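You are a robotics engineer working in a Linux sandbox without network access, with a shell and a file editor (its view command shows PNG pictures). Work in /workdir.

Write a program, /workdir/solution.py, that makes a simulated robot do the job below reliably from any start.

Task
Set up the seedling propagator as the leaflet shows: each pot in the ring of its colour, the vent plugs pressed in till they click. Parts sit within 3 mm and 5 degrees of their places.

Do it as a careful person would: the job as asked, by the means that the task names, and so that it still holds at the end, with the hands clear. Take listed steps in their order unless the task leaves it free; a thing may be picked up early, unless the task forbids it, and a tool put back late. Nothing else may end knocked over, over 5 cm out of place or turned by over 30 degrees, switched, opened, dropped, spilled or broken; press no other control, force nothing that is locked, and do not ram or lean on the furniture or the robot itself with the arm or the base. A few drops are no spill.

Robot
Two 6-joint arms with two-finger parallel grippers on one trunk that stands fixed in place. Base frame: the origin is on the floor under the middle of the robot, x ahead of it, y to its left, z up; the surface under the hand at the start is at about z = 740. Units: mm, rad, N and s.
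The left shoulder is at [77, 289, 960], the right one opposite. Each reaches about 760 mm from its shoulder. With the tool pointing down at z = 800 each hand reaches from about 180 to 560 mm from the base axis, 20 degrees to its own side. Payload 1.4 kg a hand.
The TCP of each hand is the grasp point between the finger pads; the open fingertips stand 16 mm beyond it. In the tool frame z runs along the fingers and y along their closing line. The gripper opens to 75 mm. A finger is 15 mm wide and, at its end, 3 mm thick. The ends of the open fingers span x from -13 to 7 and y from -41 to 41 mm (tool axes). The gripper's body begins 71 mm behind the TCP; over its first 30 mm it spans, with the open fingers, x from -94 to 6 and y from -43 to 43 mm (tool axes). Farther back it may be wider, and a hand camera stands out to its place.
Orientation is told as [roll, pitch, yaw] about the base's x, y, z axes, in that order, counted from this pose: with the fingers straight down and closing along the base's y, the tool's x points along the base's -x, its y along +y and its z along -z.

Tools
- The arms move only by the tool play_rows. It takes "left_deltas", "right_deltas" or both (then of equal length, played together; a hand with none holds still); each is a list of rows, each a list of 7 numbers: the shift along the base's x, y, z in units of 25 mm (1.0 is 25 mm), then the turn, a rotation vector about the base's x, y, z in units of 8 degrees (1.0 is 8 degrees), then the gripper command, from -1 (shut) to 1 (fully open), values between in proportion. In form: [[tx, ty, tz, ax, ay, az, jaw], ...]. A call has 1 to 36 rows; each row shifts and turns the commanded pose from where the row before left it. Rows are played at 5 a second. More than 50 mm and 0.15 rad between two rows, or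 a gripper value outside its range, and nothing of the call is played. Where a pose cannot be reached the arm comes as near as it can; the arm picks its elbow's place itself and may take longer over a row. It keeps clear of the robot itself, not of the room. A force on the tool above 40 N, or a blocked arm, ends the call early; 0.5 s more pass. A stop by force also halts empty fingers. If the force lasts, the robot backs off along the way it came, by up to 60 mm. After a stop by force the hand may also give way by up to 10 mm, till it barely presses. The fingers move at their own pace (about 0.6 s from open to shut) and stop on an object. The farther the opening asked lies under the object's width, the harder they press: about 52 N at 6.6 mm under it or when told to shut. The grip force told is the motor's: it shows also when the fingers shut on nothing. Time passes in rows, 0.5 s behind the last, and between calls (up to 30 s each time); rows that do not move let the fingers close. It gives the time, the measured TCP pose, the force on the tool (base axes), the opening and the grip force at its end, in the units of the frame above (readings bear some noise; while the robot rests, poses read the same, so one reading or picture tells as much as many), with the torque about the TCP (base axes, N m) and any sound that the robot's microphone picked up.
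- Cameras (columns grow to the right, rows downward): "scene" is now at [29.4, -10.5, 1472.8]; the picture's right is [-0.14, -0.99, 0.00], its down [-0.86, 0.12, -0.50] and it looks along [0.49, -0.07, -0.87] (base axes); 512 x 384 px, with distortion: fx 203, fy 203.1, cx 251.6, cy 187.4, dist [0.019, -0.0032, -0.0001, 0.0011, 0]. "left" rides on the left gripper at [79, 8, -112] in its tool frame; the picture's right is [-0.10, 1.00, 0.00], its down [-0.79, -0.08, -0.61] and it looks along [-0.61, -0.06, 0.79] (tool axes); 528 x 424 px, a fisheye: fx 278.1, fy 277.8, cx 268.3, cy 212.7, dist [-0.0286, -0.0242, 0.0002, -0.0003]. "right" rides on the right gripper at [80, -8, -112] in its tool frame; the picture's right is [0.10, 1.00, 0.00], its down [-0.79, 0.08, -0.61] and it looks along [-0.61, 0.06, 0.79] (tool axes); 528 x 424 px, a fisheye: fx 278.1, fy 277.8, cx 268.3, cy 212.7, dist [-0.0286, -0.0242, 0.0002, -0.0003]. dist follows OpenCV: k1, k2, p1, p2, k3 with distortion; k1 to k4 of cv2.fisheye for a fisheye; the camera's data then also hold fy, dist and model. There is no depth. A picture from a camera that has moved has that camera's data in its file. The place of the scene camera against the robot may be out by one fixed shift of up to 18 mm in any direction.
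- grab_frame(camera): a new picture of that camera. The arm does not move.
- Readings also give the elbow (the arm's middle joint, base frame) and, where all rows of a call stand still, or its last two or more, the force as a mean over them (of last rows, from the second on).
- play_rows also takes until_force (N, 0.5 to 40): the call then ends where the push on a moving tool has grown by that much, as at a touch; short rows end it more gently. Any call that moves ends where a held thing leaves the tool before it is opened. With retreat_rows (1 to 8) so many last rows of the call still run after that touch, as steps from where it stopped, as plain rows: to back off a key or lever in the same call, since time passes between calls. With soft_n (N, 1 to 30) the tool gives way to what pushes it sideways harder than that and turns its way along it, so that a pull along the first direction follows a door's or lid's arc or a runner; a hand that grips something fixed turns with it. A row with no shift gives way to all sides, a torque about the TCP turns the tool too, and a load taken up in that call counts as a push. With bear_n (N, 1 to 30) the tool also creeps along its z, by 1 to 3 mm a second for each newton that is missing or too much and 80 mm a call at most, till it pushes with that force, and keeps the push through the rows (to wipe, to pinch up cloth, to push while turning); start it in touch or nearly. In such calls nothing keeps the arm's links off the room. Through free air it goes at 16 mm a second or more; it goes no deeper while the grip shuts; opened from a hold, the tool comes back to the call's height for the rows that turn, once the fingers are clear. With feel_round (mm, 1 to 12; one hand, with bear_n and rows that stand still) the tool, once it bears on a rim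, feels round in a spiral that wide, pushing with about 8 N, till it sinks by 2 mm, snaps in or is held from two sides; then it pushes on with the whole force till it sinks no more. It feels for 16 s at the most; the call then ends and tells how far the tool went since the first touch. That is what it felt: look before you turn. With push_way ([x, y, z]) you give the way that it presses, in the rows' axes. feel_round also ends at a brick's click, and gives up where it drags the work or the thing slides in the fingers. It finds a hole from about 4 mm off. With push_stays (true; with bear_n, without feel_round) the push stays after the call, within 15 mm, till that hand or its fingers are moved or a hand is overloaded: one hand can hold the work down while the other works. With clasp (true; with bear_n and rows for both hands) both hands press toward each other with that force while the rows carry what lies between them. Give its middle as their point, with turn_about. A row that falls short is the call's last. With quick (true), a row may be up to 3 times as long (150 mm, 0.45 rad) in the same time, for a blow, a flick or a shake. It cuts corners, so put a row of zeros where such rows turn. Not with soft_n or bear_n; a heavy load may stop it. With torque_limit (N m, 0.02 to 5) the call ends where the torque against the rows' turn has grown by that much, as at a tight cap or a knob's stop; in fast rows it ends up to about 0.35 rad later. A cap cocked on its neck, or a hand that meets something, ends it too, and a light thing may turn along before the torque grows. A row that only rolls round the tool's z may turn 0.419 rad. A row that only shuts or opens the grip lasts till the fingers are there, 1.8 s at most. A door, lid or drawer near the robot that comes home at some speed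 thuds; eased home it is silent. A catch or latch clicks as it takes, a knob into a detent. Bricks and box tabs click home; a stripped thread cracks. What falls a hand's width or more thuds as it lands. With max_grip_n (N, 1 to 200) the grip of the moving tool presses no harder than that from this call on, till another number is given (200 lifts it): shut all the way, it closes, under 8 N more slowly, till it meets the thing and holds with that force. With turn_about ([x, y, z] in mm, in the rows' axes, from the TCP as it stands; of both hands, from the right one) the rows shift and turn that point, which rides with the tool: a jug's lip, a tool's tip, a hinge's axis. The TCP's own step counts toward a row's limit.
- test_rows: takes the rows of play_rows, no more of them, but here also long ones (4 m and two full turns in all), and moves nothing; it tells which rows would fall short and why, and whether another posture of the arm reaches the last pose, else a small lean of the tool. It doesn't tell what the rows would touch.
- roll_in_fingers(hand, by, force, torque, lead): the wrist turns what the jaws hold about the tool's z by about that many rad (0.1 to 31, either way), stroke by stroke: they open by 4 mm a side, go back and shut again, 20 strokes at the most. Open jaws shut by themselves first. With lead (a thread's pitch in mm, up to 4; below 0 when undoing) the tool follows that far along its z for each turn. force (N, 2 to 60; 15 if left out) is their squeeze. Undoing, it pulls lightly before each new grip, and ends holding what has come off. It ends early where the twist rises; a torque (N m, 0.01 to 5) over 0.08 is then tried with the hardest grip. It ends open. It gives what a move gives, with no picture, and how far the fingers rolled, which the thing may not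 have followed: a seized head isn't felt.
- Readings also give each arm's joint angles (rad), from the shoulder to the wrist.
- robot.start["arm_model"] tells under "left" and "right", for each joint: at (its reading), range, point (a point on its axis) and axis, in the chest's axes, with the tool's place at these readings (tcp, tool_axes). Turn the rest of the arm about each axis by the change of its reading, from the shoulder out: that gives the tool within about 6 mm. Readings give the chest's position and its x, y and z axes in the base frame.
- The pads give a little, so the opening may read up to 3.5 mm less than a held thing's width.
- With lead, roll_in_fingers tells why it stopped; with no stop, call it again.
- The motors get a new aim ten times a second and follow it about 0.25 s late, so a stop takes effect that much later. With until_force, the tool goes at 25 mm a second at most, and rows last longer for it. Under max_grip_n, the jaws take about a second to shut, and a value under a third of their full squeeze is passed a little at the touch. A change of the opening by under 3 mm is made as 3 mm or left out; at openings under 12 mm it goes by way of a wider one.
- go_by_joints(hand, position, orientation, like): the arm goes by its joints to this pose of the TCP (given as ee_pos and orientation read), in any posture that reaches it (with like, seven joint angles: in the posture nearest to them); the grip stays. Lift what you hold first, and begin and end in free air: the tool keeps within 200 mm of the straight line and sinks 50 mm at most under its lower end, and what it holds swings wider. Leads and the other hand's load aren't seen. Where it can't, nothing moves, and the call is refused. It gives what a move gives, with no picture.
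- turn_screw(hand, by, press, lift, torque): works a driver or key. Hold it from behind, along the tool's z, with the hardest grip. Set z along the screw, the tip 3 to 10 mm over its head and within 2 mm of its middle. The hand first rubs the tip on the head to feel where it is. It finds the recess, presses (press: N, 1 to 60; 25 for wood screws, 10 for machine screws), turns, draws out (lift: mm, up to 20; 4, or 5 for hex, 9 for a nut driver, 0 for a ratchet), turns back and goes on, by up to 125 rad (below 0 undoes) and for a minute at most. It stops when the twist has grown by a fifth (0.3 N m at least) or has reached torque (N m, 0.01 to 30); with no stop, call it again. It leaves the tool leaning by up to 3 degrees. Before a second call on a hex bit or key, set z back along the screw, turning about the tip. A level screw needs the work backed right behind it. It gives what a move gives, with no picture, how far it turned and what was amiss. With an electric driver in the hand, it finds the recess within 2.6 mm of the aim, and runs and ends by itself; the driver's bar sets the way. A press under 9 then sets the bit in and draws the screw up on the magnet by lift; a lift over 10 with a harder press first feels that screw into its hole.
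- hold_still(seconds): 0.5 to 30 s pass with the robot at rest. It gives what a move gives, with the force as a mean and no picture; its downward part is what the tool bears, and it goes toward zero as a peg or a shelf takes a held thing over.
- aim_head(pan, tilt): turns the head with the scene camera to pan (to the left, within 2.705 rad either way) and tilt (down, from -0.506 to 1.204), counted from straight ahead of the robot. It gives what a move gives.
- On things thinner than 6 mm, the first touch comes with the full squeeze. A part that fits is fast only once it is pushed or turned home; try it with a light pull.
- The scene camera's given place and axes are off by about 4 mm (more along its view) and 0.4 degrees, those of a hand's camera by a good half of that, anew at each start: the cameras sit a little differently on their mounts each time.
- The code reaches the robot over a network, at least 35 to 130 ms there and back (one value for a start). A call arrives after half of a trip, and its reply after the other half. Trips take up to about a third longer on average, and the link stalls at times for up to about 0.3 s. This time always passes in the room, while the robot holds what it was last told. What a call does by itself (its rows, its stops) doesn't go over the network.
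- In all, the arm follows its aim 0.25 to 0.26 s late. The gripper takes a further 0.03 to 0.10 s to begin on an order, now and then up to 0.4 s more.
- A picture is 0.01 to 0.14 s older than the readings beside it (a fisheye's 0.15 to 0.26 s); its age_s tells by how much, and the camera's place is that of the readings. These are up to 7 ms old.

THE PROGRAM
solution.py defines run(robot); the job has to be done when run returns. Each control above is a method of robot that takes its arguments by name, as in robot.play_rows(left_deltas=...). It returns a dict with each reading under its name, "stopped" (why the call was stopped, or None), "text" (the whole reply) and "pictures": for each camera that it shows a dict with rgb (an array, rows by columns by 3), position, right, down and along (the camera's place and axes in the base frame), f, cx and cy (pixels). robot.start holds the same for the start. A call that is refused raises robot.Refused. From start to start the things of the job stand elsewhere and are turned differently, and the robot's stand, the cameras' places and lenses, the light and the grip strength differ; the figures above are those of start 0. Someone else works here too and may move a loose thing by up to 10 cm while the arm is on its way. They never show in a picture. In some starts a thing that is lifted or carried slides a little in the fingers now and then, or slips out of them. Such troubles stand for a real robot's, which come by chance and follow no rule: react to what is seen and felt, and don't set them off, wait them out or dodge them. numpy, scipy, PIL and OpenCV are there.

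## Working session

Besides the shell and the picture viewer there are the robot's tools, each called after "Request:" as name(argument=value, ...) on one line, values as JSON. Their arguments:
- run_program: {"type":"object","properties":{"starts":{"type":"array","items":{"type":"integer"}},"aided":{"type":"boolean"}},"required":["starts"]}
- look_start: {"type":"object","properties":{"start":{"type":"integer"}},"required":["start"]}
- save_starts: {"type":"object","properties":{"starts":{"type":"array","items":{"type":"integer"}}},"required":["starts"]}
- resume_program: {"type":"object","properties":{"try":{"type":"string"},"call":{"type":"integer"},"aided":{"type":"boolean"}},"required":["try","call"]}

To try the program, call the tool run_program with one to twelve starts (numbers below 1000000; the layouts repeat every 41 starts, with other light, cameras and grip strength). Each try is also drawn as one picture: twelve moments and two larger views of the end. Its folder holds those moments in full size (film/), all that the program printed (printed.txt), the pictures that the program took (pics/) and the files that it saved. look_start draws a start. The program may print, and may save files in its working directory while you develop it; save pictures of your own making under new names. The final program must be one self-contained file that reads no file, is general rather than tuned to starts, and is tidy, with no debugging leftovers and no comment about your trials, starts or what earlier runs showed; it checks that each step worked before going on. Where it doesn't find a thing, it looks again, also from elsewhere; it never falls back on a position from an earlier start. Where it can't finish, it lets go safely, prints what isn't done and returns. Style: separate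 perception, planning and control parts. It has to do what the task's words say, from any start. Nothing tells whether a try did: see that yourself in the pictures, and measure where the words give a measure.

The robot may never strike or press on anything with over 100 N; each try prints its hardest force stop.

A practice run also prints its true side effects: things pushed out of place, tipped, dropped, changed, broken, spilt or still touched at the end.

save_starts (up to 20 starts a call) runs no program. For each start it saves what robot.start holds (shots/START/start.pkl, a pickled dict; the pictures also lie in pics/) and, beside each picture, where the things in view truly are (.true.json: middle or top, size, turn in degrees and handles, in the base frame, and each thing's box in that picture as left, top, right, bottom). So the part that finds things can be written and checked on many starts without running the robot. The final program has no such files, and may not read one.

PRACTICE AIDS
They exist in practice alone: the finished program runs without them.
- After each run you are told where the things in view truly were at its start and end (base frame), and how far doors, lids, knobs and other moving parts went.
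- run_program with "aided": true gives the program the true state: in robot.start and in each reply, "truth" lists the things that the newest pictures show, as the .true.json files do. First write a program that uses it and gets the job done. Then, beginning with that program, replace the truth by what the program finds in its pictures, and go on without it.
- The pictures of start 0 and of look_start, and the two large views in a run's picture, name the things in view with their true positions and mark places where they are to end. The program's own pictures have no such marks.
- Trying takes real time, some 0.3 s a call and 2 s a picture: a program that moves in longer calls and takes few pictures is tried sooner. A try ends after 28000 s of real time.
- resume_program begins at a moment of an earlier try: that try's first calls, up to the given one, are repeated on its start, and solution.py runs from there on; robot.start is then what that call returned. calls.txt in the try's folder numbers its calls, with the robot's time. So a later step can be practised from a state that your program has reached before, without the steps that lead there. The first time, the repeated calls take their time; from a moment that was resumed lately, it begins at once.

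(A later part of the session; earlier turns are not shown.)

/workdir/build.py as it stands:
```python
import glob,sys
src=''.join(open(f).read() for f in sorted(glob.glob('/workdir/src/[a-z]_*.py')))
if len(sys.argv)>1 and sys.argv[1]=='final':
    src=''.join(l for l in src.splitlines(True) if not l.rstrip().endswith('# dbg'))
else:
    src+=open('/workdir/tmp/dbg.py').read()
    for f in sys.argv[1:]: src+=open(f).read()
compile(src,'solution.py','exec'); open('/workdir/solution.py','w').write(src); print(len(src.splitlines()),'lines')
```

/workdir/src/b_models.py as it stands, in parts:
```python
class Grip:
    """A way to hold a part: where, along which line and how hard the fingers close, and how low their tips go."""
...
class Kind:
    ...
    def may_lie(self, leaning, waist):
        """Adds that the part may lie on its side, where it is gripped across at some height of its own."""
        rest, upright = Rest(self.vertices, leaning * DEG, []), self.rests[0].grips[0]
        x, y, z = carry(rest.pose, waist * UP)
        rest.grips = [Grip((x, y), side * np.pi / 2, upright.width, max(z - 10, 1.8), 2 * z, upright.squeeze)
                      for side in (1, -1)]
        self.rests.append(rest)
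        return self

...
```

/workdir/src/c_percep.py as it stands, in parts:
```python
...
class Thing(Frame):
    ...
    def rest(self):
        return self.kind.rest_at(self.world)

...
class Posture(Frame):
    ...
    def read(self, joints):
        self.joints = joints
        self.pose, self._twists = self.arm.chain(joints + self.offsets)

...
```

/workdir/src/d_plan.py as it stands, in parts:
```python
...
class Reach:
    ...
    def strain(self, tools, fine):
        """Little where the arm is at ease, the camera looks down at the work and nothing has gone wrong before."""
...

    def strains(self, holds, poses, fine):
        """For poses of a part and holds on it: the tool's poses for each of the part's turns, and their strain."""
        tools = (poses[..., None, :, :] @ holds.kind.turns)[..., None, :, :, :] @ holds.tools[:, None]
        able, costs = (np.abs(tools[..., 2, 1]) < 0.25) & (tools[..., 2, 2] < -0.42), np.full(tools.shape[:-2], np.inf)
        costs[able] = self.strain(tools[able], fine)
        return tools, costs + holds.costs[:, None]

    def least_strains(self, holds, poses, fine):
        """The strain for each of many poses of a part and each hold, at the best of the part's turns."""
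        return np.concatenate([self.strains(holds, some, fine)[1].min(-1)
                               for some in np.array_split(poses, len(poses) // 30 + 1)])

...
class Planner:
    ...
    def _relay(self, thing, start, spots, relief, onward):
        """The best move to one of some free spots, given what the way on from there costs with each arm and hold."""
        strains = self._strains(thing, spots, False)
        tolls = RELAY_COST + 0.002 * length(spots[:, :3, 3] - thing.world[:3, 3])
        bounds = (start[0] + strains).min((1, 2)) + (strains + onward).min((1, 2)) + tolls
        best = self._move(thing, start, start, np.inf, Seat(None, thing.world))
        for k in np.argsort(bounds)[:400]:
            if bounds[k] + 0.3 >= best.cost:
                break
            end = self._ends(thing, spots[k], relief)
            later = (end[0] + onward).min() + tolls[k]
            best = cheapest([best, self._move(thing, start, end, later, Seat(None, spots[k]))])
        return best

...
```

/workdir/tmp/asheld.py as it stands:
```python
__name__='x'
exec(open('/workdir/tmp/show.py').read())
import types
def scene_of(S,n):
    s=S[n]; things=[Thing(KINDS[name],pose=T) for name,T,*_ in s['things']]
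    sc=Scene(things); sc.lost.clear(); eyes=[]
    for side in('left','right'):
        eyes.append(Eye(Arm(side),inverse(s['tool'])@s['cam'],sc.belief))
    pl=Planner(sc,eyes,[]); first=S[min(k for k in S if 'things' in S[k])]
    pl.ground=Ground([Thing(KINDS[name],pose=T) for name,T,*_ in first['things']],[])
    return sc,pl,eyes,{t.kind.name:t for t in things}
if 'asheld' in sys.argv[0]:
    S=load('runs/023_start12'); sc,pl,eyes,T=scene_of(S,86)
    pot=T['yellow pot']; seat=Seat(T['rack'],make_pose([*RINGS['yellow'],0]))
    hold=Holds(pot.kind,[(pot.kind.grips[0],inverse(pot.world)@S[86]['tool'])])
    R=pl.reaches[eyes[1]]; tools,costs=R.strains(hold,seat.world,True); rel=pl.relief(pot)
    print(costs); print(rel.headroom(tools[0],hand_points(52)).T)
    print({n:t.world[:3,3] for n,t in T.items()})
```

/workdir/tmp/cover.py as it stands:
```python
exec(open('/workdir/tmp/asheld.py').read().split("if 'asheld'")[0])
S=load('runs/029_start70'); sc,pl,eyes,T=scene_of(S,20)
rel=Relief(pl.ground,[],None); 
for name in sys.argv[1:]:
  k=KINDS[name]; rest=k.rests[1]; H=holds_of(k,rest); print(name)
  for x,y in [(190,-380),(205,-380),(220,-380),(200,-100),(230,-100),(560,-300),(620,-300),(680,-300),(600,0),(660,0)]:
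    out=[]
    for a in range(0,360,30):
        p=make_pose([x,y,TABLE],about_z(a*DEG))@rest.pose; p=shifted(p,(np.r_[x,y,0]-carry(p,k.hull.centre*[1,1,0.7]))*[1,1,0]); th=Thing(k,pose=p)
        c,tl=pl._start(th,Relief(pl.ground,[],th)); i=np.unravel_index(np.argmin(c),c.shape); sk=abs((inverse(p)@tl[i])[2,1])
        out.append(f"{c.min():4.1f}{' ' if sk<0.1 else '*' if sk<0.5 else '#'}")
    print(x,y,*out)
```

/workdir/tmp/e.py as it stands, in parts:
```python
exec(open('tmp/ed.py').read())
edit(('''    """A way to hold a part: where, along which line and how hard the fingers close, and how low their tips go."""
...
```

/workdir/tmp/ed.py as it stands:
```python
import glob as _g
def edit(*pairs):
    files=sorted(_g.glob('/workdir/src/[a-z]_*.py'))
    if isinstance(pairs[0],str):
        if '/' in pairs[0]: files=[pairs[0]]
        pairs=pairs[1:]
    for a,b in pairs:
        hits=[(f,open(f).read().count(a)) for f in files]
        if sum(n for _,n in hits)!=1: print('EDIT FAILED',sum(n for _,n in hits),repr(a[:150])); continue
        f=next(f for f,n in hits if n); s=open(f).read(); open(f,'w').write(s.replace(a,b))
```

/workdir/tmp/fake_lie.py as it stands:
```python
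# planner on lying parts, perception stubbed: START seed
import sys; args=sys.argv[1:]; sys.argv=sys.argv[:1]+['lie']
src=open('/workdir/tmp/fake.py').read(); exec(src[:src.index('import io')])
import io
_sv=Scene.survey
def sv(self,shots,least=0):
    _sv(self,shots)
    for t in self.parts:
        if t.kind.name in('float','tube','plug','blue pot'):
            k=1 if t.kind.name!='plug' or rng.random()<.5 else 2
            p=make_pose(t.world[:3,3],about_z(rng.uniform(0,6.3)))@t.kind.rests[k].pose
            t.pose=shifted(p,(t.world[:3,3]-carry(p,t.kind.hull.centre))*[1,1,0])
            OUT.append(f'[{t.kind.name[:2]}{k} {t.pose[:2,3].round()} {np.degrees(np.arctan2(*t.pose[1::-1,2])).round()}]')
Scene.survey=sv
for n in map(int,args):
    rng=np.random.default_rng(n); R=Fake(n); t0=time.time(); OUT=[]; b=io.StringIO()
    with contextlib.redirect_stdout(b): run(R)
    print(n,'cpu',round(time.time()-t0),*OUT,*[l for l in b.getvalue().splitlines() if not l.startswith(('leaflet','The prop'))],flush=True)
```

```bash
cd /workdir && export OMP_NUM_THREADS=1 OPENBLAS_NUM_THREADS=1 && (timeout 560 python tmp/fake_lie.py 0 2 4 6 8 10 12 14 16 18 > tmp/f0.txt 2>&1 & timeout 560 python tmp/fake_lie.py 1 3 5 7 9 11 13 15 17 19 > tmp/f1.txt 2>&1; wait; cat tmp/f0.txt tmp/f1.txt | sort -n | sed -E 's/ [a-z]{2}:[lr][0-9]+\/-?[0-9]+\([012]\.[0-9]\)( |$)/ /g; s/ [a-z]{2}:[lr][0-9]+\/-?[0-9]+\([012]\.[0-9]\)( |$)/ /g;s/ [a-z]{2}:[lr][0-9]+\/-?[0-9]+\([012]\.[0-9]\)( |$)/ /g; s/Not in place.*//; s/:[lr][0-9]+\/-?[0-9]+//g; s/\.[0-9]\)>/)/g; s/\. / /g; s/\.\]/]/g' | cut -c1-330)
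```

```text
0 cpu 172 [bl1 [ 504 -344] -130.0] [fl1 [356  70] 97.0] [pl1 [ 334 -165] 6.0] [pl2 [321 248] -31.0] [tu1 [391 219] -141.0] tr(45) tu(5) fl(4) bl(4) pl(9) pl(7) pl(8) pl(10) pl(7) 
1 cpu 172 [bl1 [ 523 -403] -175.0] [fl1 [ 331 -123] -17.0] [pl1 [350 -73] -18.0] [pl1 [432  71] 153.0] [tu1 [ 404 -282] -61.0] tu(9) tu(6) fl(8) fl(5) or(3.2) bl(4) do(9) do(3.5) pl(10) pl(9) pl(7) pl(7) 
2 cpu 326 [bl1 [ 412 -544] 94.0] [fl1 [ 266 -122] 108.0] [pl2 [ 333 -251] 33.0] [pl2 [264 -14] -97.0] [tu1 [ 288 -336] 68.0] tu(8) tu(5) fl(7) fl(4) bl(4) pl(7) pl(7) pl(9) pl(9) pl(7) pl(7) 
3 cpu 204 [bl1 [ 320 -339] 31.0] [fl1 [221 110] 85.0] [pl2 [314 271] -150.0] [pl1 [276 375] 156.0] [tu1 [325 188] 173.0] tu(9) tu(6) fl(13) bl(6) pl(7) pl(9) pl(7) pl(10) pl(7) 
4 cpu 7 [bl1 [ 246 -389] -20.0] [fl1 [272  90] -175.0] [pl2 [423  85] 29.0] [pl2 [508 -66] 136.0] [tu1 [194 -35] -71.0] Stopped: there is no way to bring the tube to its place 
5 cpu 87 [bl1 [ 429 -261] -69.0] [fl1 [460 102] -68.0] [pl2 [546  54] 103.0] [pl1 [537 118] 138.0] [tu1 [417 -54] 147.0] tr(68) ra(25) ra(7.9) tu(6) fl(8) fl(6) bl(6) pl(3) pl(3) do(10) pl(7) pl(10) pl(7) pl(9) pl(7) pl(4) 
```

```bash
cd /workdir && export OMP_NUM_THREADS=1 OPENBLAS_NUM_THREADS=1 && python - <<'EOF'
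exec(open('tmp/ed.py').read())
edit(('''        for k in np.argsort(bounds)[:400]:
            if bounds[k] + 0.3 >= best.cost:''','''        for tried, k in enumerate(np.argsort(bounds)[:300]):
            if bounds[k] + 0.2 + 0.03 * tried >= best.cost:'''),
('''    def strains(self, holds, poses, fine):
        """For poses of a part and holds on it: the tool's poses for each of the part's turns, and their strain."""
        tools = (poses[..., None, :, :] @ holds.kind.turns)[..., None, :, :, :] @ holds.tools[:, None]
        able, costs = (np.abs(tools[..., 2, 1]) < 0.25) & (tools[..., 2, 2] < -0.42), np.full(tools.shape[:-2], np.inf)
        costs[able] = self.strain(tools[able], fine)
        return tools, costs + holds.costs[:, None]
''','''    def strains(self, holds, poses, fine, steepest=0.55):
        """For poses of a part and holds on it: the tool's poses for each of the part's turns, and their strain.

        The fingers' closing line should be level, and may be no steeper than given.
        """
        tools = (poses[..., None, :, :] @ holds.kind.turns)[..., None, :, :, :] @ holds.tools[:, None]
        slopes = np.abs(tools[..., 2, 1])
        able, costs = (slopes < steepest) & (tools[..., 2, 2] < -0.42), np.full(slopes.shape, np.inf)
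        costs[able] = self.strain(tools[able], fine) + 5 * slopes[able]
        return tools, costs + holds.costs[:, None]
'''),
('''self.strains(holds, some, fine)[1]''','''self.strains(holds, some, fine, 0.25)[1]'''),
('''        rest.grips = [Grip((x, y), side * np.pi / 2, upright.width, max(z - 10, 1.8), 2 * z, upright.squeeze)
                      for side in (1, -1)]''','''        rest.grips = [Grip((x, y), side * np.pi / 2, upright.width, low, 2 * z, upright.squeeze, cost)
                      for side in (1, -1) for low, cost in ((max(z - 10, 1.8), 0), (0.8 * z, 2))]'''))
s=open('tmp/cover.py').read().replace("[(190,-380),(205,-380),(220,-380),(200,-100),(230,-100),(560,-300),(620,-300),(680,-300),(600,0),(660,0)]","[(185,-380),(200,-380),(220,-380),(190,-100),(205,-100),(230,-100),(200,-250),(680,-300),(660,0)]"); open('tmp/cover.py','w').write(s)
EOF
python tmp/cover.py "blue pot" float tube plug
```

```text
blue pot
185 -380  1.0   5.4*  inf   inf   inf   inf   inf   inf   inf   inf   inf   5.4*
200 -380  0.8   0.8   5.4   inf   inf   9.7*  4.1   9.4*  inf   inf   5.4   1.0 
220 -380  0.4   0.3   0.9   2.1   1.6   1.6   0.8   1.1   1.7   2.1   0.9   0.4 
190 -100  0.9   1.6   inf   inf   inf   inf   inf   inf   inf   inf   inf   1.7 
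205 -100  0.6   0.6   2.2   inf   inf   6.0*  1.7   6.1*  inf   inf   1.8   0.8 
230 -100  0.3   0.3   0.5   1.5   1.2   0.8   0.8   0.6   1.2   1.5   0.6   0.3 
200 -250  0.8   0.8   5.3   inf   inf   9.7*  4.1   9.4*  inf   inf   5.4   1.0 
680 -300  1.0   1.5   2.1   4.5   2.1   0.7   0.6   0.7   2.0   4.5   2.2   1.5 
660 0  3.5   2.7   3.5   5.0   2.9   1.6   2.3   1.6   2.8   4.9   3.7   2.7 
float
185 -380  0.6   0.6   6.0*  inf   inf   inf   inf   inf   inf   inf   6.2*  0.8 
200 -380  0.6   0.6   1.3   inf   inf   inf   inf   inf   inf   inf   1.3   0.6 
220 -380  0.4   0.6   0.6   6.2*  6.2*  6.2*  4.4   6.2*  6.0*  6.2*  0.6   0.6 
190 -100  0.6   0.6   5.3*  inf   inf   inf   inf   inf   inf   inf   4.5   0.6 
205 -100  0.6   0.6   1.4   9.4#  inf   inf   inf   inf   inf   9.4#  1.3   0.6 
230 -100  0.3   0.4   0.4   5.3*  2.0   1.9   1.2   1.6   2.0   5.3*  0.5   0.4 
200 -250  0.6   0.6   1.3   inf   inf   inf   inf   inf   inf   inf   1.3   0.6 
680 -300  1.6   2.0   6.0*  9.5#  5.2*  0.4   0.4   0.4   5.2*  9.5#  6.0*  2.0 
660 0  inf  15.4#  inf   9.7#  2.3   1.0   1.6   1.0   2.1   9.7#  inf  15.4#
tube
185 -380  1.0   1.6  12.2#  inf   inf   inf   inf   inf   inf   inf  12.2#  1.8 
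200 -380  0.7   0.6   3.8   inf   inf   inf   inf   inf   inf   inf   4.0   0.8 
220 -380  0.6   0.6   0.8   4.2   1.9   1.2   1.0   1.0   1.9   4.2   0.8   0.6 
190 -100  0.8   1.0   7.0   inf   inf   inf   inf   inf   inf   inf   7.3   1.3 
205 -100  0.6   0.6   2.3   8.8*  9.8#  7.6*  3.4   7.5*  9.7#  8.8*  2.0   0.6 
230 -100  0.4   0.6   0.6   3.3   1.4   0.8   0.8   0.6   1.4   3.3   0.7   0.6 
200 -250  0.7   0.6   3.8   inf   inf   inf   inf   inf   inf   inf   4.0   0.8 
680 -300  1.0   1.6   4.2   8.4*  3.8   0.7   0.4   0.7   3.7   8.6*  4.4   1.6 
660 0  5.5   3.4   5.7   9.4*  2.8   1.6   2.3   1.6   2.6   9.2*  5.9   3.4 
plug
185 -380  1.9   6.2*  inf   inf   inf   inf   inf   inf   inf   inf   inf   6.2*
200 -380  0.8   1.0   4.4   inf   9.7#  6.2*  1.3   6.2*  9.7#  inf   4.6   1.2 
220 -380  0.6   0.4   1.1   4.2   1.3   0.8   0.8   0.6   1.3   4.2   1.1   0.6 
190 -100  1.2   4.4   inf   inf   inf   inf   inf   inf   inf   inf   inf   5.3 
205 -100  0.8   0.8   4.2  12.6*  7.2   1.9   1.2   1.7   6.9  12.6*  3.8   1.0 
230 -100  0.4   0.4   0.6   3.3   1.1   0.6   0.6   0.4   1.0   3.3   0.7   0.4 
200 -250  0.8   1.0   4.4   inf   9.7#  6.2*  1.3   6.2*  9.7#  inf   4.6   1.2 
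680 -300  0.9   1.1   4.0   8.5*  3.9   1.1   0.6   1.1   3.8   8.6*  4.1   1.1 
660 0  5.1   2.3   5.3   9.5*  5.1   1.7   2.4   1.7   4.8   9.3*  5.6   2.3 
```

```bash
cd /workdir && export OMP_NUM_THREADS=1 OPENBLAS_NUM_THREADS=1 && python build.py && wc -l solution.py src/*.py && python tmp/smoke.py 028_start6 30 2 | tail -20
```

```text
2242 lines
  2242 solution.py
   199 src/a_geometry.py
   287 src/b_models.py
   679 src/c_percep.py
   414 src/d_plan.py
   620 src/e_control.py
  4441 total
Trying again: the rack cannot be put down as it is held.
 132.4 closed 26 26
 132.4   #30 m2 rack 466/0.90 e[ 0.3 -4.4  0.6]y-0.4t0.1/0
```

```bash
cd /workdir && cat src/a_geometry.py src/b_models.py
```

```text
"""Sets up the seedling propagator: rack, gauge tube, float, four pots, dome and two vent plugs.

The file has four parts: models (geometry of the parts and of the arms), perception (finding the parts and fitting
their outlines to the pictures), planning (grasps, free places and paths) and control (moves and the job's steps).
Units are mm and rad. A pose is a 4 x 4 matrix.
"""
import collections
import contextlib
import functools
import itertools

import cv2
import numpy as np
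from scipy import ndimage
from scipy.spatial import ConvexHull
from scipy.spatial.transform import Rotation

TABLE = 740.0
DEG = np.pi / 180
UP = np.array([0.0, 0.0, 1.0])
FINGERS_DOWN = np.diag([-1.0, 1.0, -1.0])
PAD_MIDDLE, FINGER_WIDTH, WIDEST = np.array([1.0, 0.0, 8.0]), 15.0, 75

# The kit's measures that say where the parts go.
TRAY_FLOOR, LEDGE, RIM, PLATE, TUBE_FLOOR, ROOF, STUB = 4.0, 26.0, 34.0, 22.0, 4.0, 78.4, 6.0
RINGS = {"yellow": (56, 27), "white": (56, -27), "blue": (-56, 27), "orange": (-56, -27)}
VENTS = (55.2, -55.2)
LEAFLET_HALF, LEAFLET_HEIGHT, LEAFLET_LEAN = 210.0, 265.0, 27 * DEG
# The front edge of the deck on which the arms stand.
DECK_FRONT, DECK_TOP = 161.0, 860.0

NEAR, FAR = 0.08, -0.08
COLOURS = ["green", "blue", "yellow", "orange", "coral", "red", "pale", "white", "light", "dark", "wood"]


# ======================================================================================================================
# Models
# ======================================================================================================================

def turn(vector):
    return cv2.Rodrigues(np.asarray(vector, float))[0]


def turn_vector(matrix):
    return Rotation.from_matrix(matrix).as_rotvec()


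def turn_between(start, end):
    """The shortest turn, as a vector, that takes one unit vector to another."""
    axis = np.cross(start, end)
    return unit(axis) * np.arctan2(length(axis), start @ end)


def about_x(angle):
    return turn([angle, 0, 0])


def about_y(angle):
    return turn([0, angle, 0])


def about_z(angle):
    return turn([0, 0, angle])


def make_pose(position=(0, 0, 0), axes=None):
    pose = np.eye(4)
    pose[:3, 3] = position
    if axes is not None:
        pose[:3, :3] = axes
    return pose


def inverse(pose):
    return make_pose(-pose[:3, :3].T @ pose[:3, 3], pose[:3, :3].T)


def carry(pose, points):
    """Points, given in a pose's frame, in its parent's frame. One point may be given with many poses."""
    return np.asarray(points, float) @ np.swapaxes(pose[..., :3, :3], -1, -2) + pose[..., :3, 3]


def shifted(pose, shift):
    return make_pose(pose[:3, 3] + shift, pose[:3, :3])


def nudged(pose, step):
    """The pose after a shift (step[:3]) and a turn about its own origin (step[3:]), both in its parent's axes."""
    return make_pose(pose[:3, 3] + step[:3], turn(step[3:]) @ pose[:3, :3])


def step_between(start, end):
    return np.r_[end[:3, 3] - start[:3, 3], turn_vector(end[:3, :3] @ start[:3, :3].T)]


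def heading(pose):
    return np.arctan2(pose[1, 0], pose[0, 0])


def lean(pose):
    return np.arccos(np.clip(pose[2, 2], -1, 1))


def is_lying(pose):
    return abs(pose[2, 2]) < 0.5


def length(vector):
    return np.linalg.norm(vector, axis=-1)


def unit(vector):
    return vector / np.maximum(length(vector), 1e-9)[..., None]


def ramp(value, start, end):
    return np.clip((value - start) / (end - start), 0, 1)


def circle(radius, z, centre=(0, 0), count=40):
    angle = np.arange(count) * 2 * np.pi / count
    return np.c_[centre[0] + radius * np.cos(angle), centre[1] + radius * np.sin(angle), np.full(count, float(z))]


def rectangle(half_x, half_y, z):
    return np.array([[half_x, half_y, z], [-half_x, half_y, z], [-half_x, -half_y, z], [half_x, -half_y, z]], float)


def along_line(corners, eye, spacing):
    """Points on a closed line at even steps of the angle of sight, with the line's direction at each."""
    sides = np.roll(corners, -1, 0) - corners
    sight = corners + sides / 2 - eye
    ends = np.r_[0, np.cumsum(length(np.cross(sides, unit(sight))) / length(sight) + 1e-9)]
    count = int(np.clip(ends[-1] / spacing, 8, 160))
    marks = (np.arange(count) + 0.5) * ends[-1] / count
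    side = np.searchsorted(ends, marks) - 1
    part = (marks - ends[side]) / (ends[side + 1] - ends[side])
    return corners[side] + sides[side] * part[:, None], unit(sides[side])


class Solid:
    """A convex piece of a part. Its outline is looked for in pictures if it has a colour."""

    def __init__(self, vertices, colour=None, clear=False):
        self.vertices = np.asarray(vertices, float)
        self.colour, self.clear = colour, clear
        self.planes = np.unique(ConvexHull(self.vertices).equations.round(5), axis=0)
        self.centre = (self.vertices.min(0) + self.vertices.max(0)) / 2
        self.radius = length(self.vertices - self.centre).max()

    def distance(self, points):
        """About the distance of points from the solid, below zero inside it."""
        return (points @ self.planes[:, :3].T + self.planes[:, 3]).max(-1)

    def blocks(self, eye, points, grown):
        """Which of the sight lines from the eye to the points pass through the solid, grown by a margin."""
        sight = points - eye
        near = length(np.cross(unit(sight), self.centre - eye)) < self.radius + 2 * abs(grown)
        if near.any():
            height = self.planes[:, :3] @ eye + self.planes[:, 3] - grown
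            rate = sight[near] @ self.planes[:, :3].T
            crossing = -height / np.where(np.abs(rate) < 1e-9, 1e-9, rate)
            enter = np.where(rate <= -1e-9, crossing, 0).max(1)
            leave = np.where(rate > -1e-9, crossing, 1).min(1)
            near[near] = enter < leave
        return near

    def outline(self, eye):
        """The vertices on the solid's silhouette, in order."""
        along = unit(self.centre - eye)
        side = unit(np.cross(along, [0.31, 0.95, 0.04]))
        sight = self.vertices - eye
        flat = sight @ np.array([side, np.cross(along, side)]).T / np.maximum(sight @ along, 1)[:, None]
        return self.vertices[cv2.convexHull(flat.astype(np.float32), returnPoints=False).ravel()]


def box(xs, ys, zs, colour=None, clear=False):
    return Solid(list(itertools.product(xs, ys, zs)), colour, clear)


def lathe(profile, colour=None, count=40):
    """A convex solid of revolution, from (radius, height) pairs."""
    return Solid(np.vstack([circle(radius, z, count=count) for radius, z in profile]), colour)


class Mark:
    """A closed level line on a part that shows as an edge, with a colour on its inner or its outer side.

    With facing above (or below) zero it is used just where its outward normal points toward (or away from) the eye by
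    that much. Some marks are used just from within some distance, or within some range of the sight line's steepness.
    """

    def __init__(self, corners, colour, inside, facing=0.0, within=np.inf, steep=(0.04, 1)):
        self.corners, self.colour, self.inside = corners, colour, inside
        self.facing, self.within, self.steep = facing, within, steep

    def shows_from(self, eye):
        sight = eye - self.corners.mean(0)
        return self.steep[0] < unit(sight)[2] <= self.steep[1] and length(sight) < self.within


class Grip:
    """A way to hold a part: where, along which line and how hard the fingers close, and how low their tips go."""

    def __init__(self, place, azimuth, width, low, top, squeeze=200, cost=0.0):
        self.place, self.azimuth, self.width, self.low, self.top = place, azimuth, width, low, top
        self.squeeze, self.cost, self.depth = squeeze, cost, top - low

    def opening(self, gap):
        return min(round(self.width + gap), WIDEST)

    def extra_gap(self, skew):
        """How much wider the part is for fingers that come askew."""
        return (self.width + FINGER_WIDTH * abs(np.sin(skew))) / np.cos(skew) - self.width

    def tool(self, tilt):
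        """The tool's pose in the part's frame, leaning by the tilt about the closing line."""
        axes = about_z(self.azimuth - np.pi / 2) @ about_y(-tilt) @ FINGERS_DOWN
        height = self.low + 7 * (np.cos(tilt) + abs(np.sin(tilt)))
        return make_pose(np.r_[self.place, height] - axes @ PAD_MIDDLE, axes)


class Rest:
    """A way in which a part rests on the table: its pose in a level frame below its origin, and grips in that frame."""

    def __init__(self, vertices, leaning, grips):
        vertices = vertices @ about_y(leaning).T
        self.pose, self.grips = make_pose(-vertices[:, 2].min() * UP, about_y(leaning)), grips
        self.bounds, self.lies = np.c_[vertices.min(0), vertices.max(0)][:2], is_lying(self.pose)

    def sole(self, margin):
        """Points all over the part's footprint, widened by a margin, in the part's frame."""
        xs, ys = (np.linspace(low, high, int((high - low) / 18) + 2) for low, high in self.bounds + [-margin, margin])
        return carry(inverse(self.pose), list(itertools.product(xs, ys, [0])))

    def below(self, pose):
        """The pose in which a part that is about in this attitude comes to rest."""
        way = pose[:2, 2] if self.lies else (pose @ inverse(self.pose))[:2, 0]
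        return make_pose([*pose[:2, 3], TABLE], about_z(np.arctan2(way[1], way[0]))) @ self.pose


class Kind:
    """The shape of a part. Its frame has the origin in the middle of its foot, x along its length and z up."""

    def __init__(self, name, solids, marks=(), grips=(), is_round=False, bulk=None, veil=None, backdrops=(), snaps=False):
        self.name, self.solids, self.marks, self.is_round = name, solids, marks, is_round
        self.bulk, self.veil, self.backdrops, self.snaps = bulk or solids, veil, backdrops, snaps
        self.vertices = np.vstack([solid.vertices for solid in solids])
        self.hull = box(*np.c_[self.vertices.min(0), self.vertices.max(0)])
        self.height, self.is_flat = self.vertices[:, 2].max(), bool(backdrops)
        self.rests = [Rest(self.vertices, 0, grips)]
        self.turns = np.array([make_pose(axes=about_z(a * DEG)) for a in range(0, 360, 15 if is_round else 180)])

    def may_lie(self, leaning, waist):
        """Adds that the part may lie on its side, where it is gripped across at some height of its own."""
        rest, upright = Rest(self.vertices, leaning * DEG, []), self.rests[0].grips[0]
        x, y, z = carry(rest.pose, waist * UP)
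        rest.grips = [Grip((x, y), side * np.pi / 2, upright.width, low, 2 * z, upright.squeeze, cost)
                      for side in (1, -1) for low, cost in ((max(z - 10, 1.8), 0), (0.8 * z, 2))]
        self.rests.append(rest)
        return self

    def may_stand_on_head(self, low, top):
        self.rests.append(Rest(self.vertices, np.pi, [Grip((0, 0), 0, self.rests[0].grips[0].width, low, top)]))
        return self

    def rest_at(self, pose):
        return min(self.rests, key=lambda rest: abs(lean(rest.pose) - lean(pose)))

    def edges(self, eye, spacing):
        """The edge points that the part does not hide itself: places, directions, outward ways and colours."""
        found = []
        for solid in (solid for solid in self.solids if solid.colour):
            points, ways = along_line(solid.outline(eye), eye, spacing)
            outward = unit(np.cross(ways, points - eye))
            outward *= np.sign(((points - solid.centre) * outward).sum(1))[:, None]
            beside, keep = points + 0.8 * outward, np.ones(len(points), bool)
            for other in (other for other in self.solids if other is not solid):
                if other.colour == solid.colour:
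                    keep &= ~other.blocks(eye, eye + 3 * (beside - eye), 0)
                elif not other.clear and not solid.clear:
                    keep &= ~other.blocks(eye, beside, 0)
            found.append((points[keep], ways[keep], outward[keep], np.full(keep.sum(), COLOURS.index(solid.colour))))
        for mark in (mark for mark in self.marks if mark.shows_from(eye)):
            points, ways = along_line(mark.corners, eye, spacing)
            outward = np.cross(ways, UP)
            keep = np.sign(mark.facing) * (unit(eye - points) * outward).sum(1) >= abs(mark.facing)
            for other in (other for other in self.solids if not other.clear):
                keep &= ~other.blocks(eye, points + 3.5 * unit(eye - points), 0.3)
            outward = outward if mark.inside else -outward
            found.append((points[keep], ways[keep], outward[keep], np.full(keep.sum(), COLOURS.index(mark.colour))))
        return [np.concatenate(column) for column in zip(*found)]


def bevelled_box(half_x, half_y, low, high, bevel, colour, clear=False):
    sides = [rectangle(half_x - dx, half_y - bevel + dx, z) for z in (low + bevel, high - bevel) for dx in (0, bevel)]
    ends = [rectangle(half_x - bevel, half_y - bevel, z) for z in (low, high)]
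    return Solid(np.vstack(sides + ends), colour, clear)


def make_tray():
    solids = [bevelled_box(101, 66, 0, RIM, 1.6, "green", clear=True), box((-100, 100), (-65, 65), (0, TRAY_FLOOR - 1))]
    grips = []
    for side in (1, -1):
        for inner_x, inner_y, top in ((97.8, 63, RIM - 0.3), (91, 55.8, LEDGE)):
            solids += [box((side * inner_x, side * 100), (-65, 65), (0, top)),
                       box((-100, 100), (side * inner_y, side * 65), (0, top))]
        grips += [Grip((side * 96, 0), 0, 10, 12, RIM), Grip((0, side * 61), np.pi / 2, 10, 12, RIM)]
    steps = [(97.8, 63, RIM, False), (97.8, 63, LEDGE, True), (91, 55.8, LEDGE, False), (91, 55.8, TRAY_FLOOR, True)]
    marks = [Mark(rectangle(x, y, z), "light", inside, FAR, 300) for x, y, z, inside in steps]
    marks += [Mark(rectangle(100.6, 65.6, RIM - 1.2), "light", True, NEAR, 200),
              Mark(rectangle(97.8, 63, RIM), "light", False, NEAR, 200)]
    return Kind("tray", solids, marks, grips, bulk=solids[1:])


def make_rack():
    """The rack is held by a tab or, where those are out of reach, by the edge of its plate beside a hole."""
    solids, grips = [box((-89.6, 89.6), (-54.55, 54.55), (PLATE - 1, PLATE), "pale")], []
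    for side in (1, -1):
        solids += [box((-3.5, 3.5), (side * 26, side * 52), (PLATE, 44))]
        solids += [box((x - 4, x + 4), (side * 46, side * 53), (0, PLATE - 1)) for x in (-84, 84)]
        grips += [Grip((0, side * 39), 0, 7, 28, 44), Grip((0, side * 39), np.pi / 2, 26, 28, 44)]
    marks = [Mark(circle(11.75, PLATE), "light", False, NEAR)]
    for colour, (x, y) in RINGS.items():
        marks += [Mark(circle(24.5, PLATE + 0.2, (x, y)), colour, True),
                  Mark(circle(19.25, PLATE + 0.2, (x, y)), colour, False, NEAR)]
        grips += [Grip((np.sign(x) * 81, y), 0, 16, 12, PLATE, cost=6),
                  Grip((x, np.sign(y) * 49), np.pi / 2, 10, 12, PLATE, cost=6)]
    disks = [(24.5, place, colour) for colour, place in RINGS.items()] + [(12.5, (0, 0), "dark")]
    disks = [Solid(np.vstack([circle(radius, z, place, 16) for z in (PLATE - 1, PLATE)]), colour)
             for radius, place, colour in disks]
    return Kind("rack", solids, marks, grips, backdrops=[solids[0], *disks])


def make_dome():
    shell = Solid(np.vstack([rectangle(95.1, 59.6, 0), rectangle(95.1, 59.6, 10.5), rectangle(87.4, 52.8, ROOF + 0.6)]),
                  "pale", clear=True)
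    marks = [Mark(rectangle(95.1, 59.6, 10.5), "light", True, FAR), Mark(rectangle(93.8, 59.1, 10.5), "light", False, NEAR)]
    for x in VENTS:
        marks += [Mark(circle(14, ROOF, (x, 0)), "green", True), Mark(circle(9.55, ROOF, (x, 0)), "green", False)]
    return Kind("dome", [shell, bevelled_box(6.5, 23.55, ROOF - 0.6, 100, 1.2, "green")], marks,
                [Grip((0, 0), 0, 13, 84, 100), Grip((0, 0), np.pi / 2, 47, 84, 100)], veil=shell)


def make_pot(colour):
    shade = "pale" if colour == "white" else colour
    solids = [lathe([(15.4, 0), (19.1, 33.6)], shade), lathe([(21, 33.6), (21, 43.3)], shade),
              lathe([(3, 43.3), (15, 56), (12, 68)], count=10)]
    inner, outer = circle(18.9, 43.3), circle(21, 43.3)
    marks = [Mark(inner, "light", False, 0.2, 290), Mark(inner, colour, False, within=260, steep=(0.92, 1))]
    if colour == "white":
        marks = [Mark(inner, colour, False, within=260), Mark(outer, colour, True, within=260)]
    return Kind(colour + " pot", solids, marks, [Grip((0, 0), 0, 42, 29, 45, 30)], True).may_lie(80.5, 38.5)


def make_tube():
    solids = [lathe([(9.6, 0), (10.88, 1.2), (10.88, 43.7), (10.55, 44)], "dark")]
    marks = [Mark(circle(7.3, 42.5), "light", False, FAR, steep=(0.04, 0.9)),
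             Mark(circle(8.1, 43.8), "light", False, steep=(0.9, 1))]
    return Kind("tube", solids, marks, [Grip((0, 0), 0, 22, 30, 44)], True).may_lie(90, 34).may_stand_on_head(24, 44)


def make_float():
    solids = [lathe([(6.4, 0), (6.77, 0.6), (6.77, 30.1), (3.1, 31.1)], "coral"), lathe([(3.1, 31), (3.1, 50)], "coral"),
              lathe([(3.1, 49.5), (5.83, 51.8), (5.83, 65.3), (5.1, 66)], "coral")]
    return Kind("float", solids, [], [Grip((0, 0), 0, 12, 52, 66)], True).may_lie(90, 58)


def make_plug():
    solids = [lathe([(13.8, STUB - 0.3), (13.8, 18.5), (12.3, 20)], "red"), lathe([(9, 0), (9, STUB)], "red")]
    marks = [Mark(circle(radius, 20), "dark", inside, 0, 210, (0.3, 1)) for radius, inside in ((9.6, True), (7.9, False))]
    plug = Kind("plug", solids, marks, [Grip((0, 0), 0, 28, 10, 20)], True, snaps=True)
    return plug.may_lie(90, 14).may_stand_on_head(3, 20)


def make_deck():
    return Kind("deck", [box((-100, DECK_FRONT), (-455, 455), (DECK_TOP - 20, DECK_TOP))])


class OpenFingers:
    """The outline of the open fingers, as the hand's own camera sees it."""
    name, solids, is_round, is_flat = "fingers", (), False, False
    OUTLINE = np.array([[-46.9, 1.95, -32.8], [-7.05, 0, 13.9], [7.9, 0, 14.1], [6.6, 3.04, 12], [6.1, 7.72, -12.1],
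                        [7.3, 22.65, -51.3]])

    def __init__(self, opening):
        self.outlines = [(self.OUTLINE + [0, opening / 2, 0]) * [1, side, 1] for side in (1, -1)]

    def edges(self, eye, spacing):
        found = []
        for outline, k in itertools.product(self.outlines, (0, 3, 4)):
            points = np.linspace(outline[k], outline[k + 1], 32)[3:-3]
            ways = np.tile(unit(outline[k + 1] - outline[k]), (len(points), 1))
            outward = unit(np.cross(ways, points - eye))
            outward *= np.sign(outward[:, 1] * outline[0, 1])[:, None] * (1 if k else -1)
            found.append((points, ways, outward, np.full(len(points), COLOURS.index("dark"))))
        return [np.concatenate(column) for column in zip(*found)]


# Level cuts through a finger: z, the ends in x, and the thickness.
FINGER_CUTS = np.array([[15, -7, 8, 3], [-12, -29, 7, 8], [-51, -62, 7, 23], [-70, -80, 7, 24]], float)


@functools.lru_cache(maxsize=None)
def hand_kind(opening):
    """The fingers and the gripper's body in the tool's frame."""
    solids = [box((-94, 8), (-60, 60), (-101, -68))]
    for side, cuts in itertools.product((1, -1), (FINGER_CUTS[:2], FINGER_CUTS[1:])):
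        solids.append(Solid([(x, side * (opening / 2 + y), z) for z, *xs, thick in cuts for x in xs for y in (0, thick)]))
    return Kind("hand", solids)


@functools.lru_cache(maxsize=None)
def hand_points(*openings):
    """Points on the fingers, and on the body, the wrist and the camera with some room around, in the tool's frame."""
    points = []
    for opening, z in itertools.product(openings, (15, 11, 6, 0, -8, -18, -30, -45, -60)):
        back, front, thick = (np.interp(-z, -FINGER_CUTS[:, 0], FINGER_CUTS[:, k]) for k in (1, 2, 3))
        points += [(x, side * (opening / 2 + y), z) for x in np.linspace(back, front, 3) for y in (0, thick)
                   for side in (1, -1)]
    points += itertools.product(np.linspace(-100, 12, 5), np.linspace(-60, 60, 6), [-66])
    points += itertools.product([-100, 12], np.linspace(-60, 60, 6), [-105])
    points += itertools.product([5], [-30, 0, 30], [-140, -180, -220, -260])
    points += [(x, y, z) for x, y, _ in circle(90, 0, (-44, 0), 14)[3:12] for z in (-132, -200)]
    points += [(87 + x, y, z - 122) for x, z, _ in circle(25, 0, count=8) for y in (-28, 0, 28)]
    return np.array(points, float)


class Arm:
    """The kinematics of one arm."""
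    LIMITS = np.array([[-2.583, 3.019], [-1.536, 2.059], [0.42, 3.054], [-1.536, 1.536], [0.035, 3.107], [-2.059, 2.059]])
    STIFFNESS = 1000 * np.array([80.0, 80, 80, 10, 10, 10])
    SHOULDER, UPPER, FORE, WRIST, TOOL = 20, 264, np.array([245, 0, 60]), 74, np.array([44, 0, 166.3])
    FLANGE = np.array([[0, 0, 1], [0, 1, 0], [-1, 0, 0]], float)

    def __init__(self, side):
        self.side, self.sign = side, 1 if side == "left" else -1
        self.base = np.array([60.0, 300 * self.sign, 960])

    def chain(self, joints):
        """The tool's pose, and the twist that each joint gives it (velocity at the origin, then the axis)."""
        ways = np.array([[0, 0, -self.sign], [0, 1, 0], [0, 1, 0], [0, 1, 0], [0, 0, self.sign], [-self.sign, 0, 0]])
        links = [[self.SHOULDER, 0, 0], [0, 0, self.UPPER], self.FORE, [self.WRIST, 0, 0], [0, 0, 0],
                 self.FLANGE @ self.TOOL]
        point, axes, points, lines = self.base, np.eye(3), [], []
        for angle, way, link in zip(joints - np.array([0, 0, 1, 0, 1, 0]) * np.pi / 2, ways, links):
            points.append(point)
            lines.append(axes @ way)
            axes = axes @ turn(angle * way)
            point = point + axes @ link
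        return make_pose(point, axes @ self.FLANGE), np.c_[np.cross(points, lines), lines].T

    def forward(self, joints):
        return self.chain(joints)[0]

    def jacobian(self, joints, point):
        """How a point that rides with the tool shifts, and how the tool turns, with each joint."""
        twists = self.chain(joints)[1]
        return np.vstack([twists[:3] + np.cross(twists[3:].T, point).T, twists[3:]])

    def inverse(self, poses):
        """The joints for one or many poses of the tool. Where a pose is out of reach, the elbow is past its limit."""
        axes = poses[..., :3, :3]
        x, y, z = np.moveaxis(poses[..., :3, 3] - axes @ self.TOOL - self.base, -1, 0)
        yaw = np.arctan2(y, x)
        cos, sin, flange = np.cos(yaw)[..., None], np.sin(yaw)[..., None], axes @ self.FLANGE.T
        ahead, aside = cos * flange[..., 0, :] + sin * flange[..., 1, :], cos * flange[..., 1, :] - sin * flange[..., 0, :]
        pitch = np.arctan2(-flange[..., 2, 0], ahead[..., 0])
        out, up = np.hypot(x, y) - self.SHOULDER - self.WRIST * np.cos(pitch), z + self.WRIST * np.sin(pitch)
        fore = length(self.FORE)
        stretch = (out ** 2 + up ** 2 - self.UPPER ** 2 - fore ** 2) / (2 * self.UPPER * fore)
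        bend = np.arccos(np.clip(stretch, -1, 0.989)) - np.clip(7 * (stretch - 0.989), 0, 2)
        shoulder = np.arctan2(out, up) - np.arctan2(fore * np.sin(bend), self.UPPER + fore * np.cos(bend))
        elbow = bend + np.arctan2(self.FORE[2], self.FORE[0])
        return np.stack([-self.sign * yaw, shoulder, elbow, pitch - shoulder - elbow + np.pi / 2,
                         np.pi / 2 + self.sign * np.arcsin(np.clip(aside[..., 0], -1, 1)),
                         -self.sign * np.arctan2(-aside[..., 2], aside[..., 1])], -1)

    def margin(self, joints):
        """How far the joints are from the nearest limit; the stretched arm counts as one."""
        return np.minimum(joints - self.LIMITS[:, 0], self.LIMITS[:, 1] - joints).min(-1)

    def within(self, joints, elbow=0.46):
        """The joints with the hand drawn in till the elbow is bent this much, and kept off their limits."""
        joints = joints + np.maximum(elbow - joints[..., 2:3], 0) * np.array([0, -0.49, 1, -0.51, 0, 0])
        return np.clip(joints, self.LIMITS[:, 0] + 0.04, self.LIMITS[:, 1] - 0.04)
```

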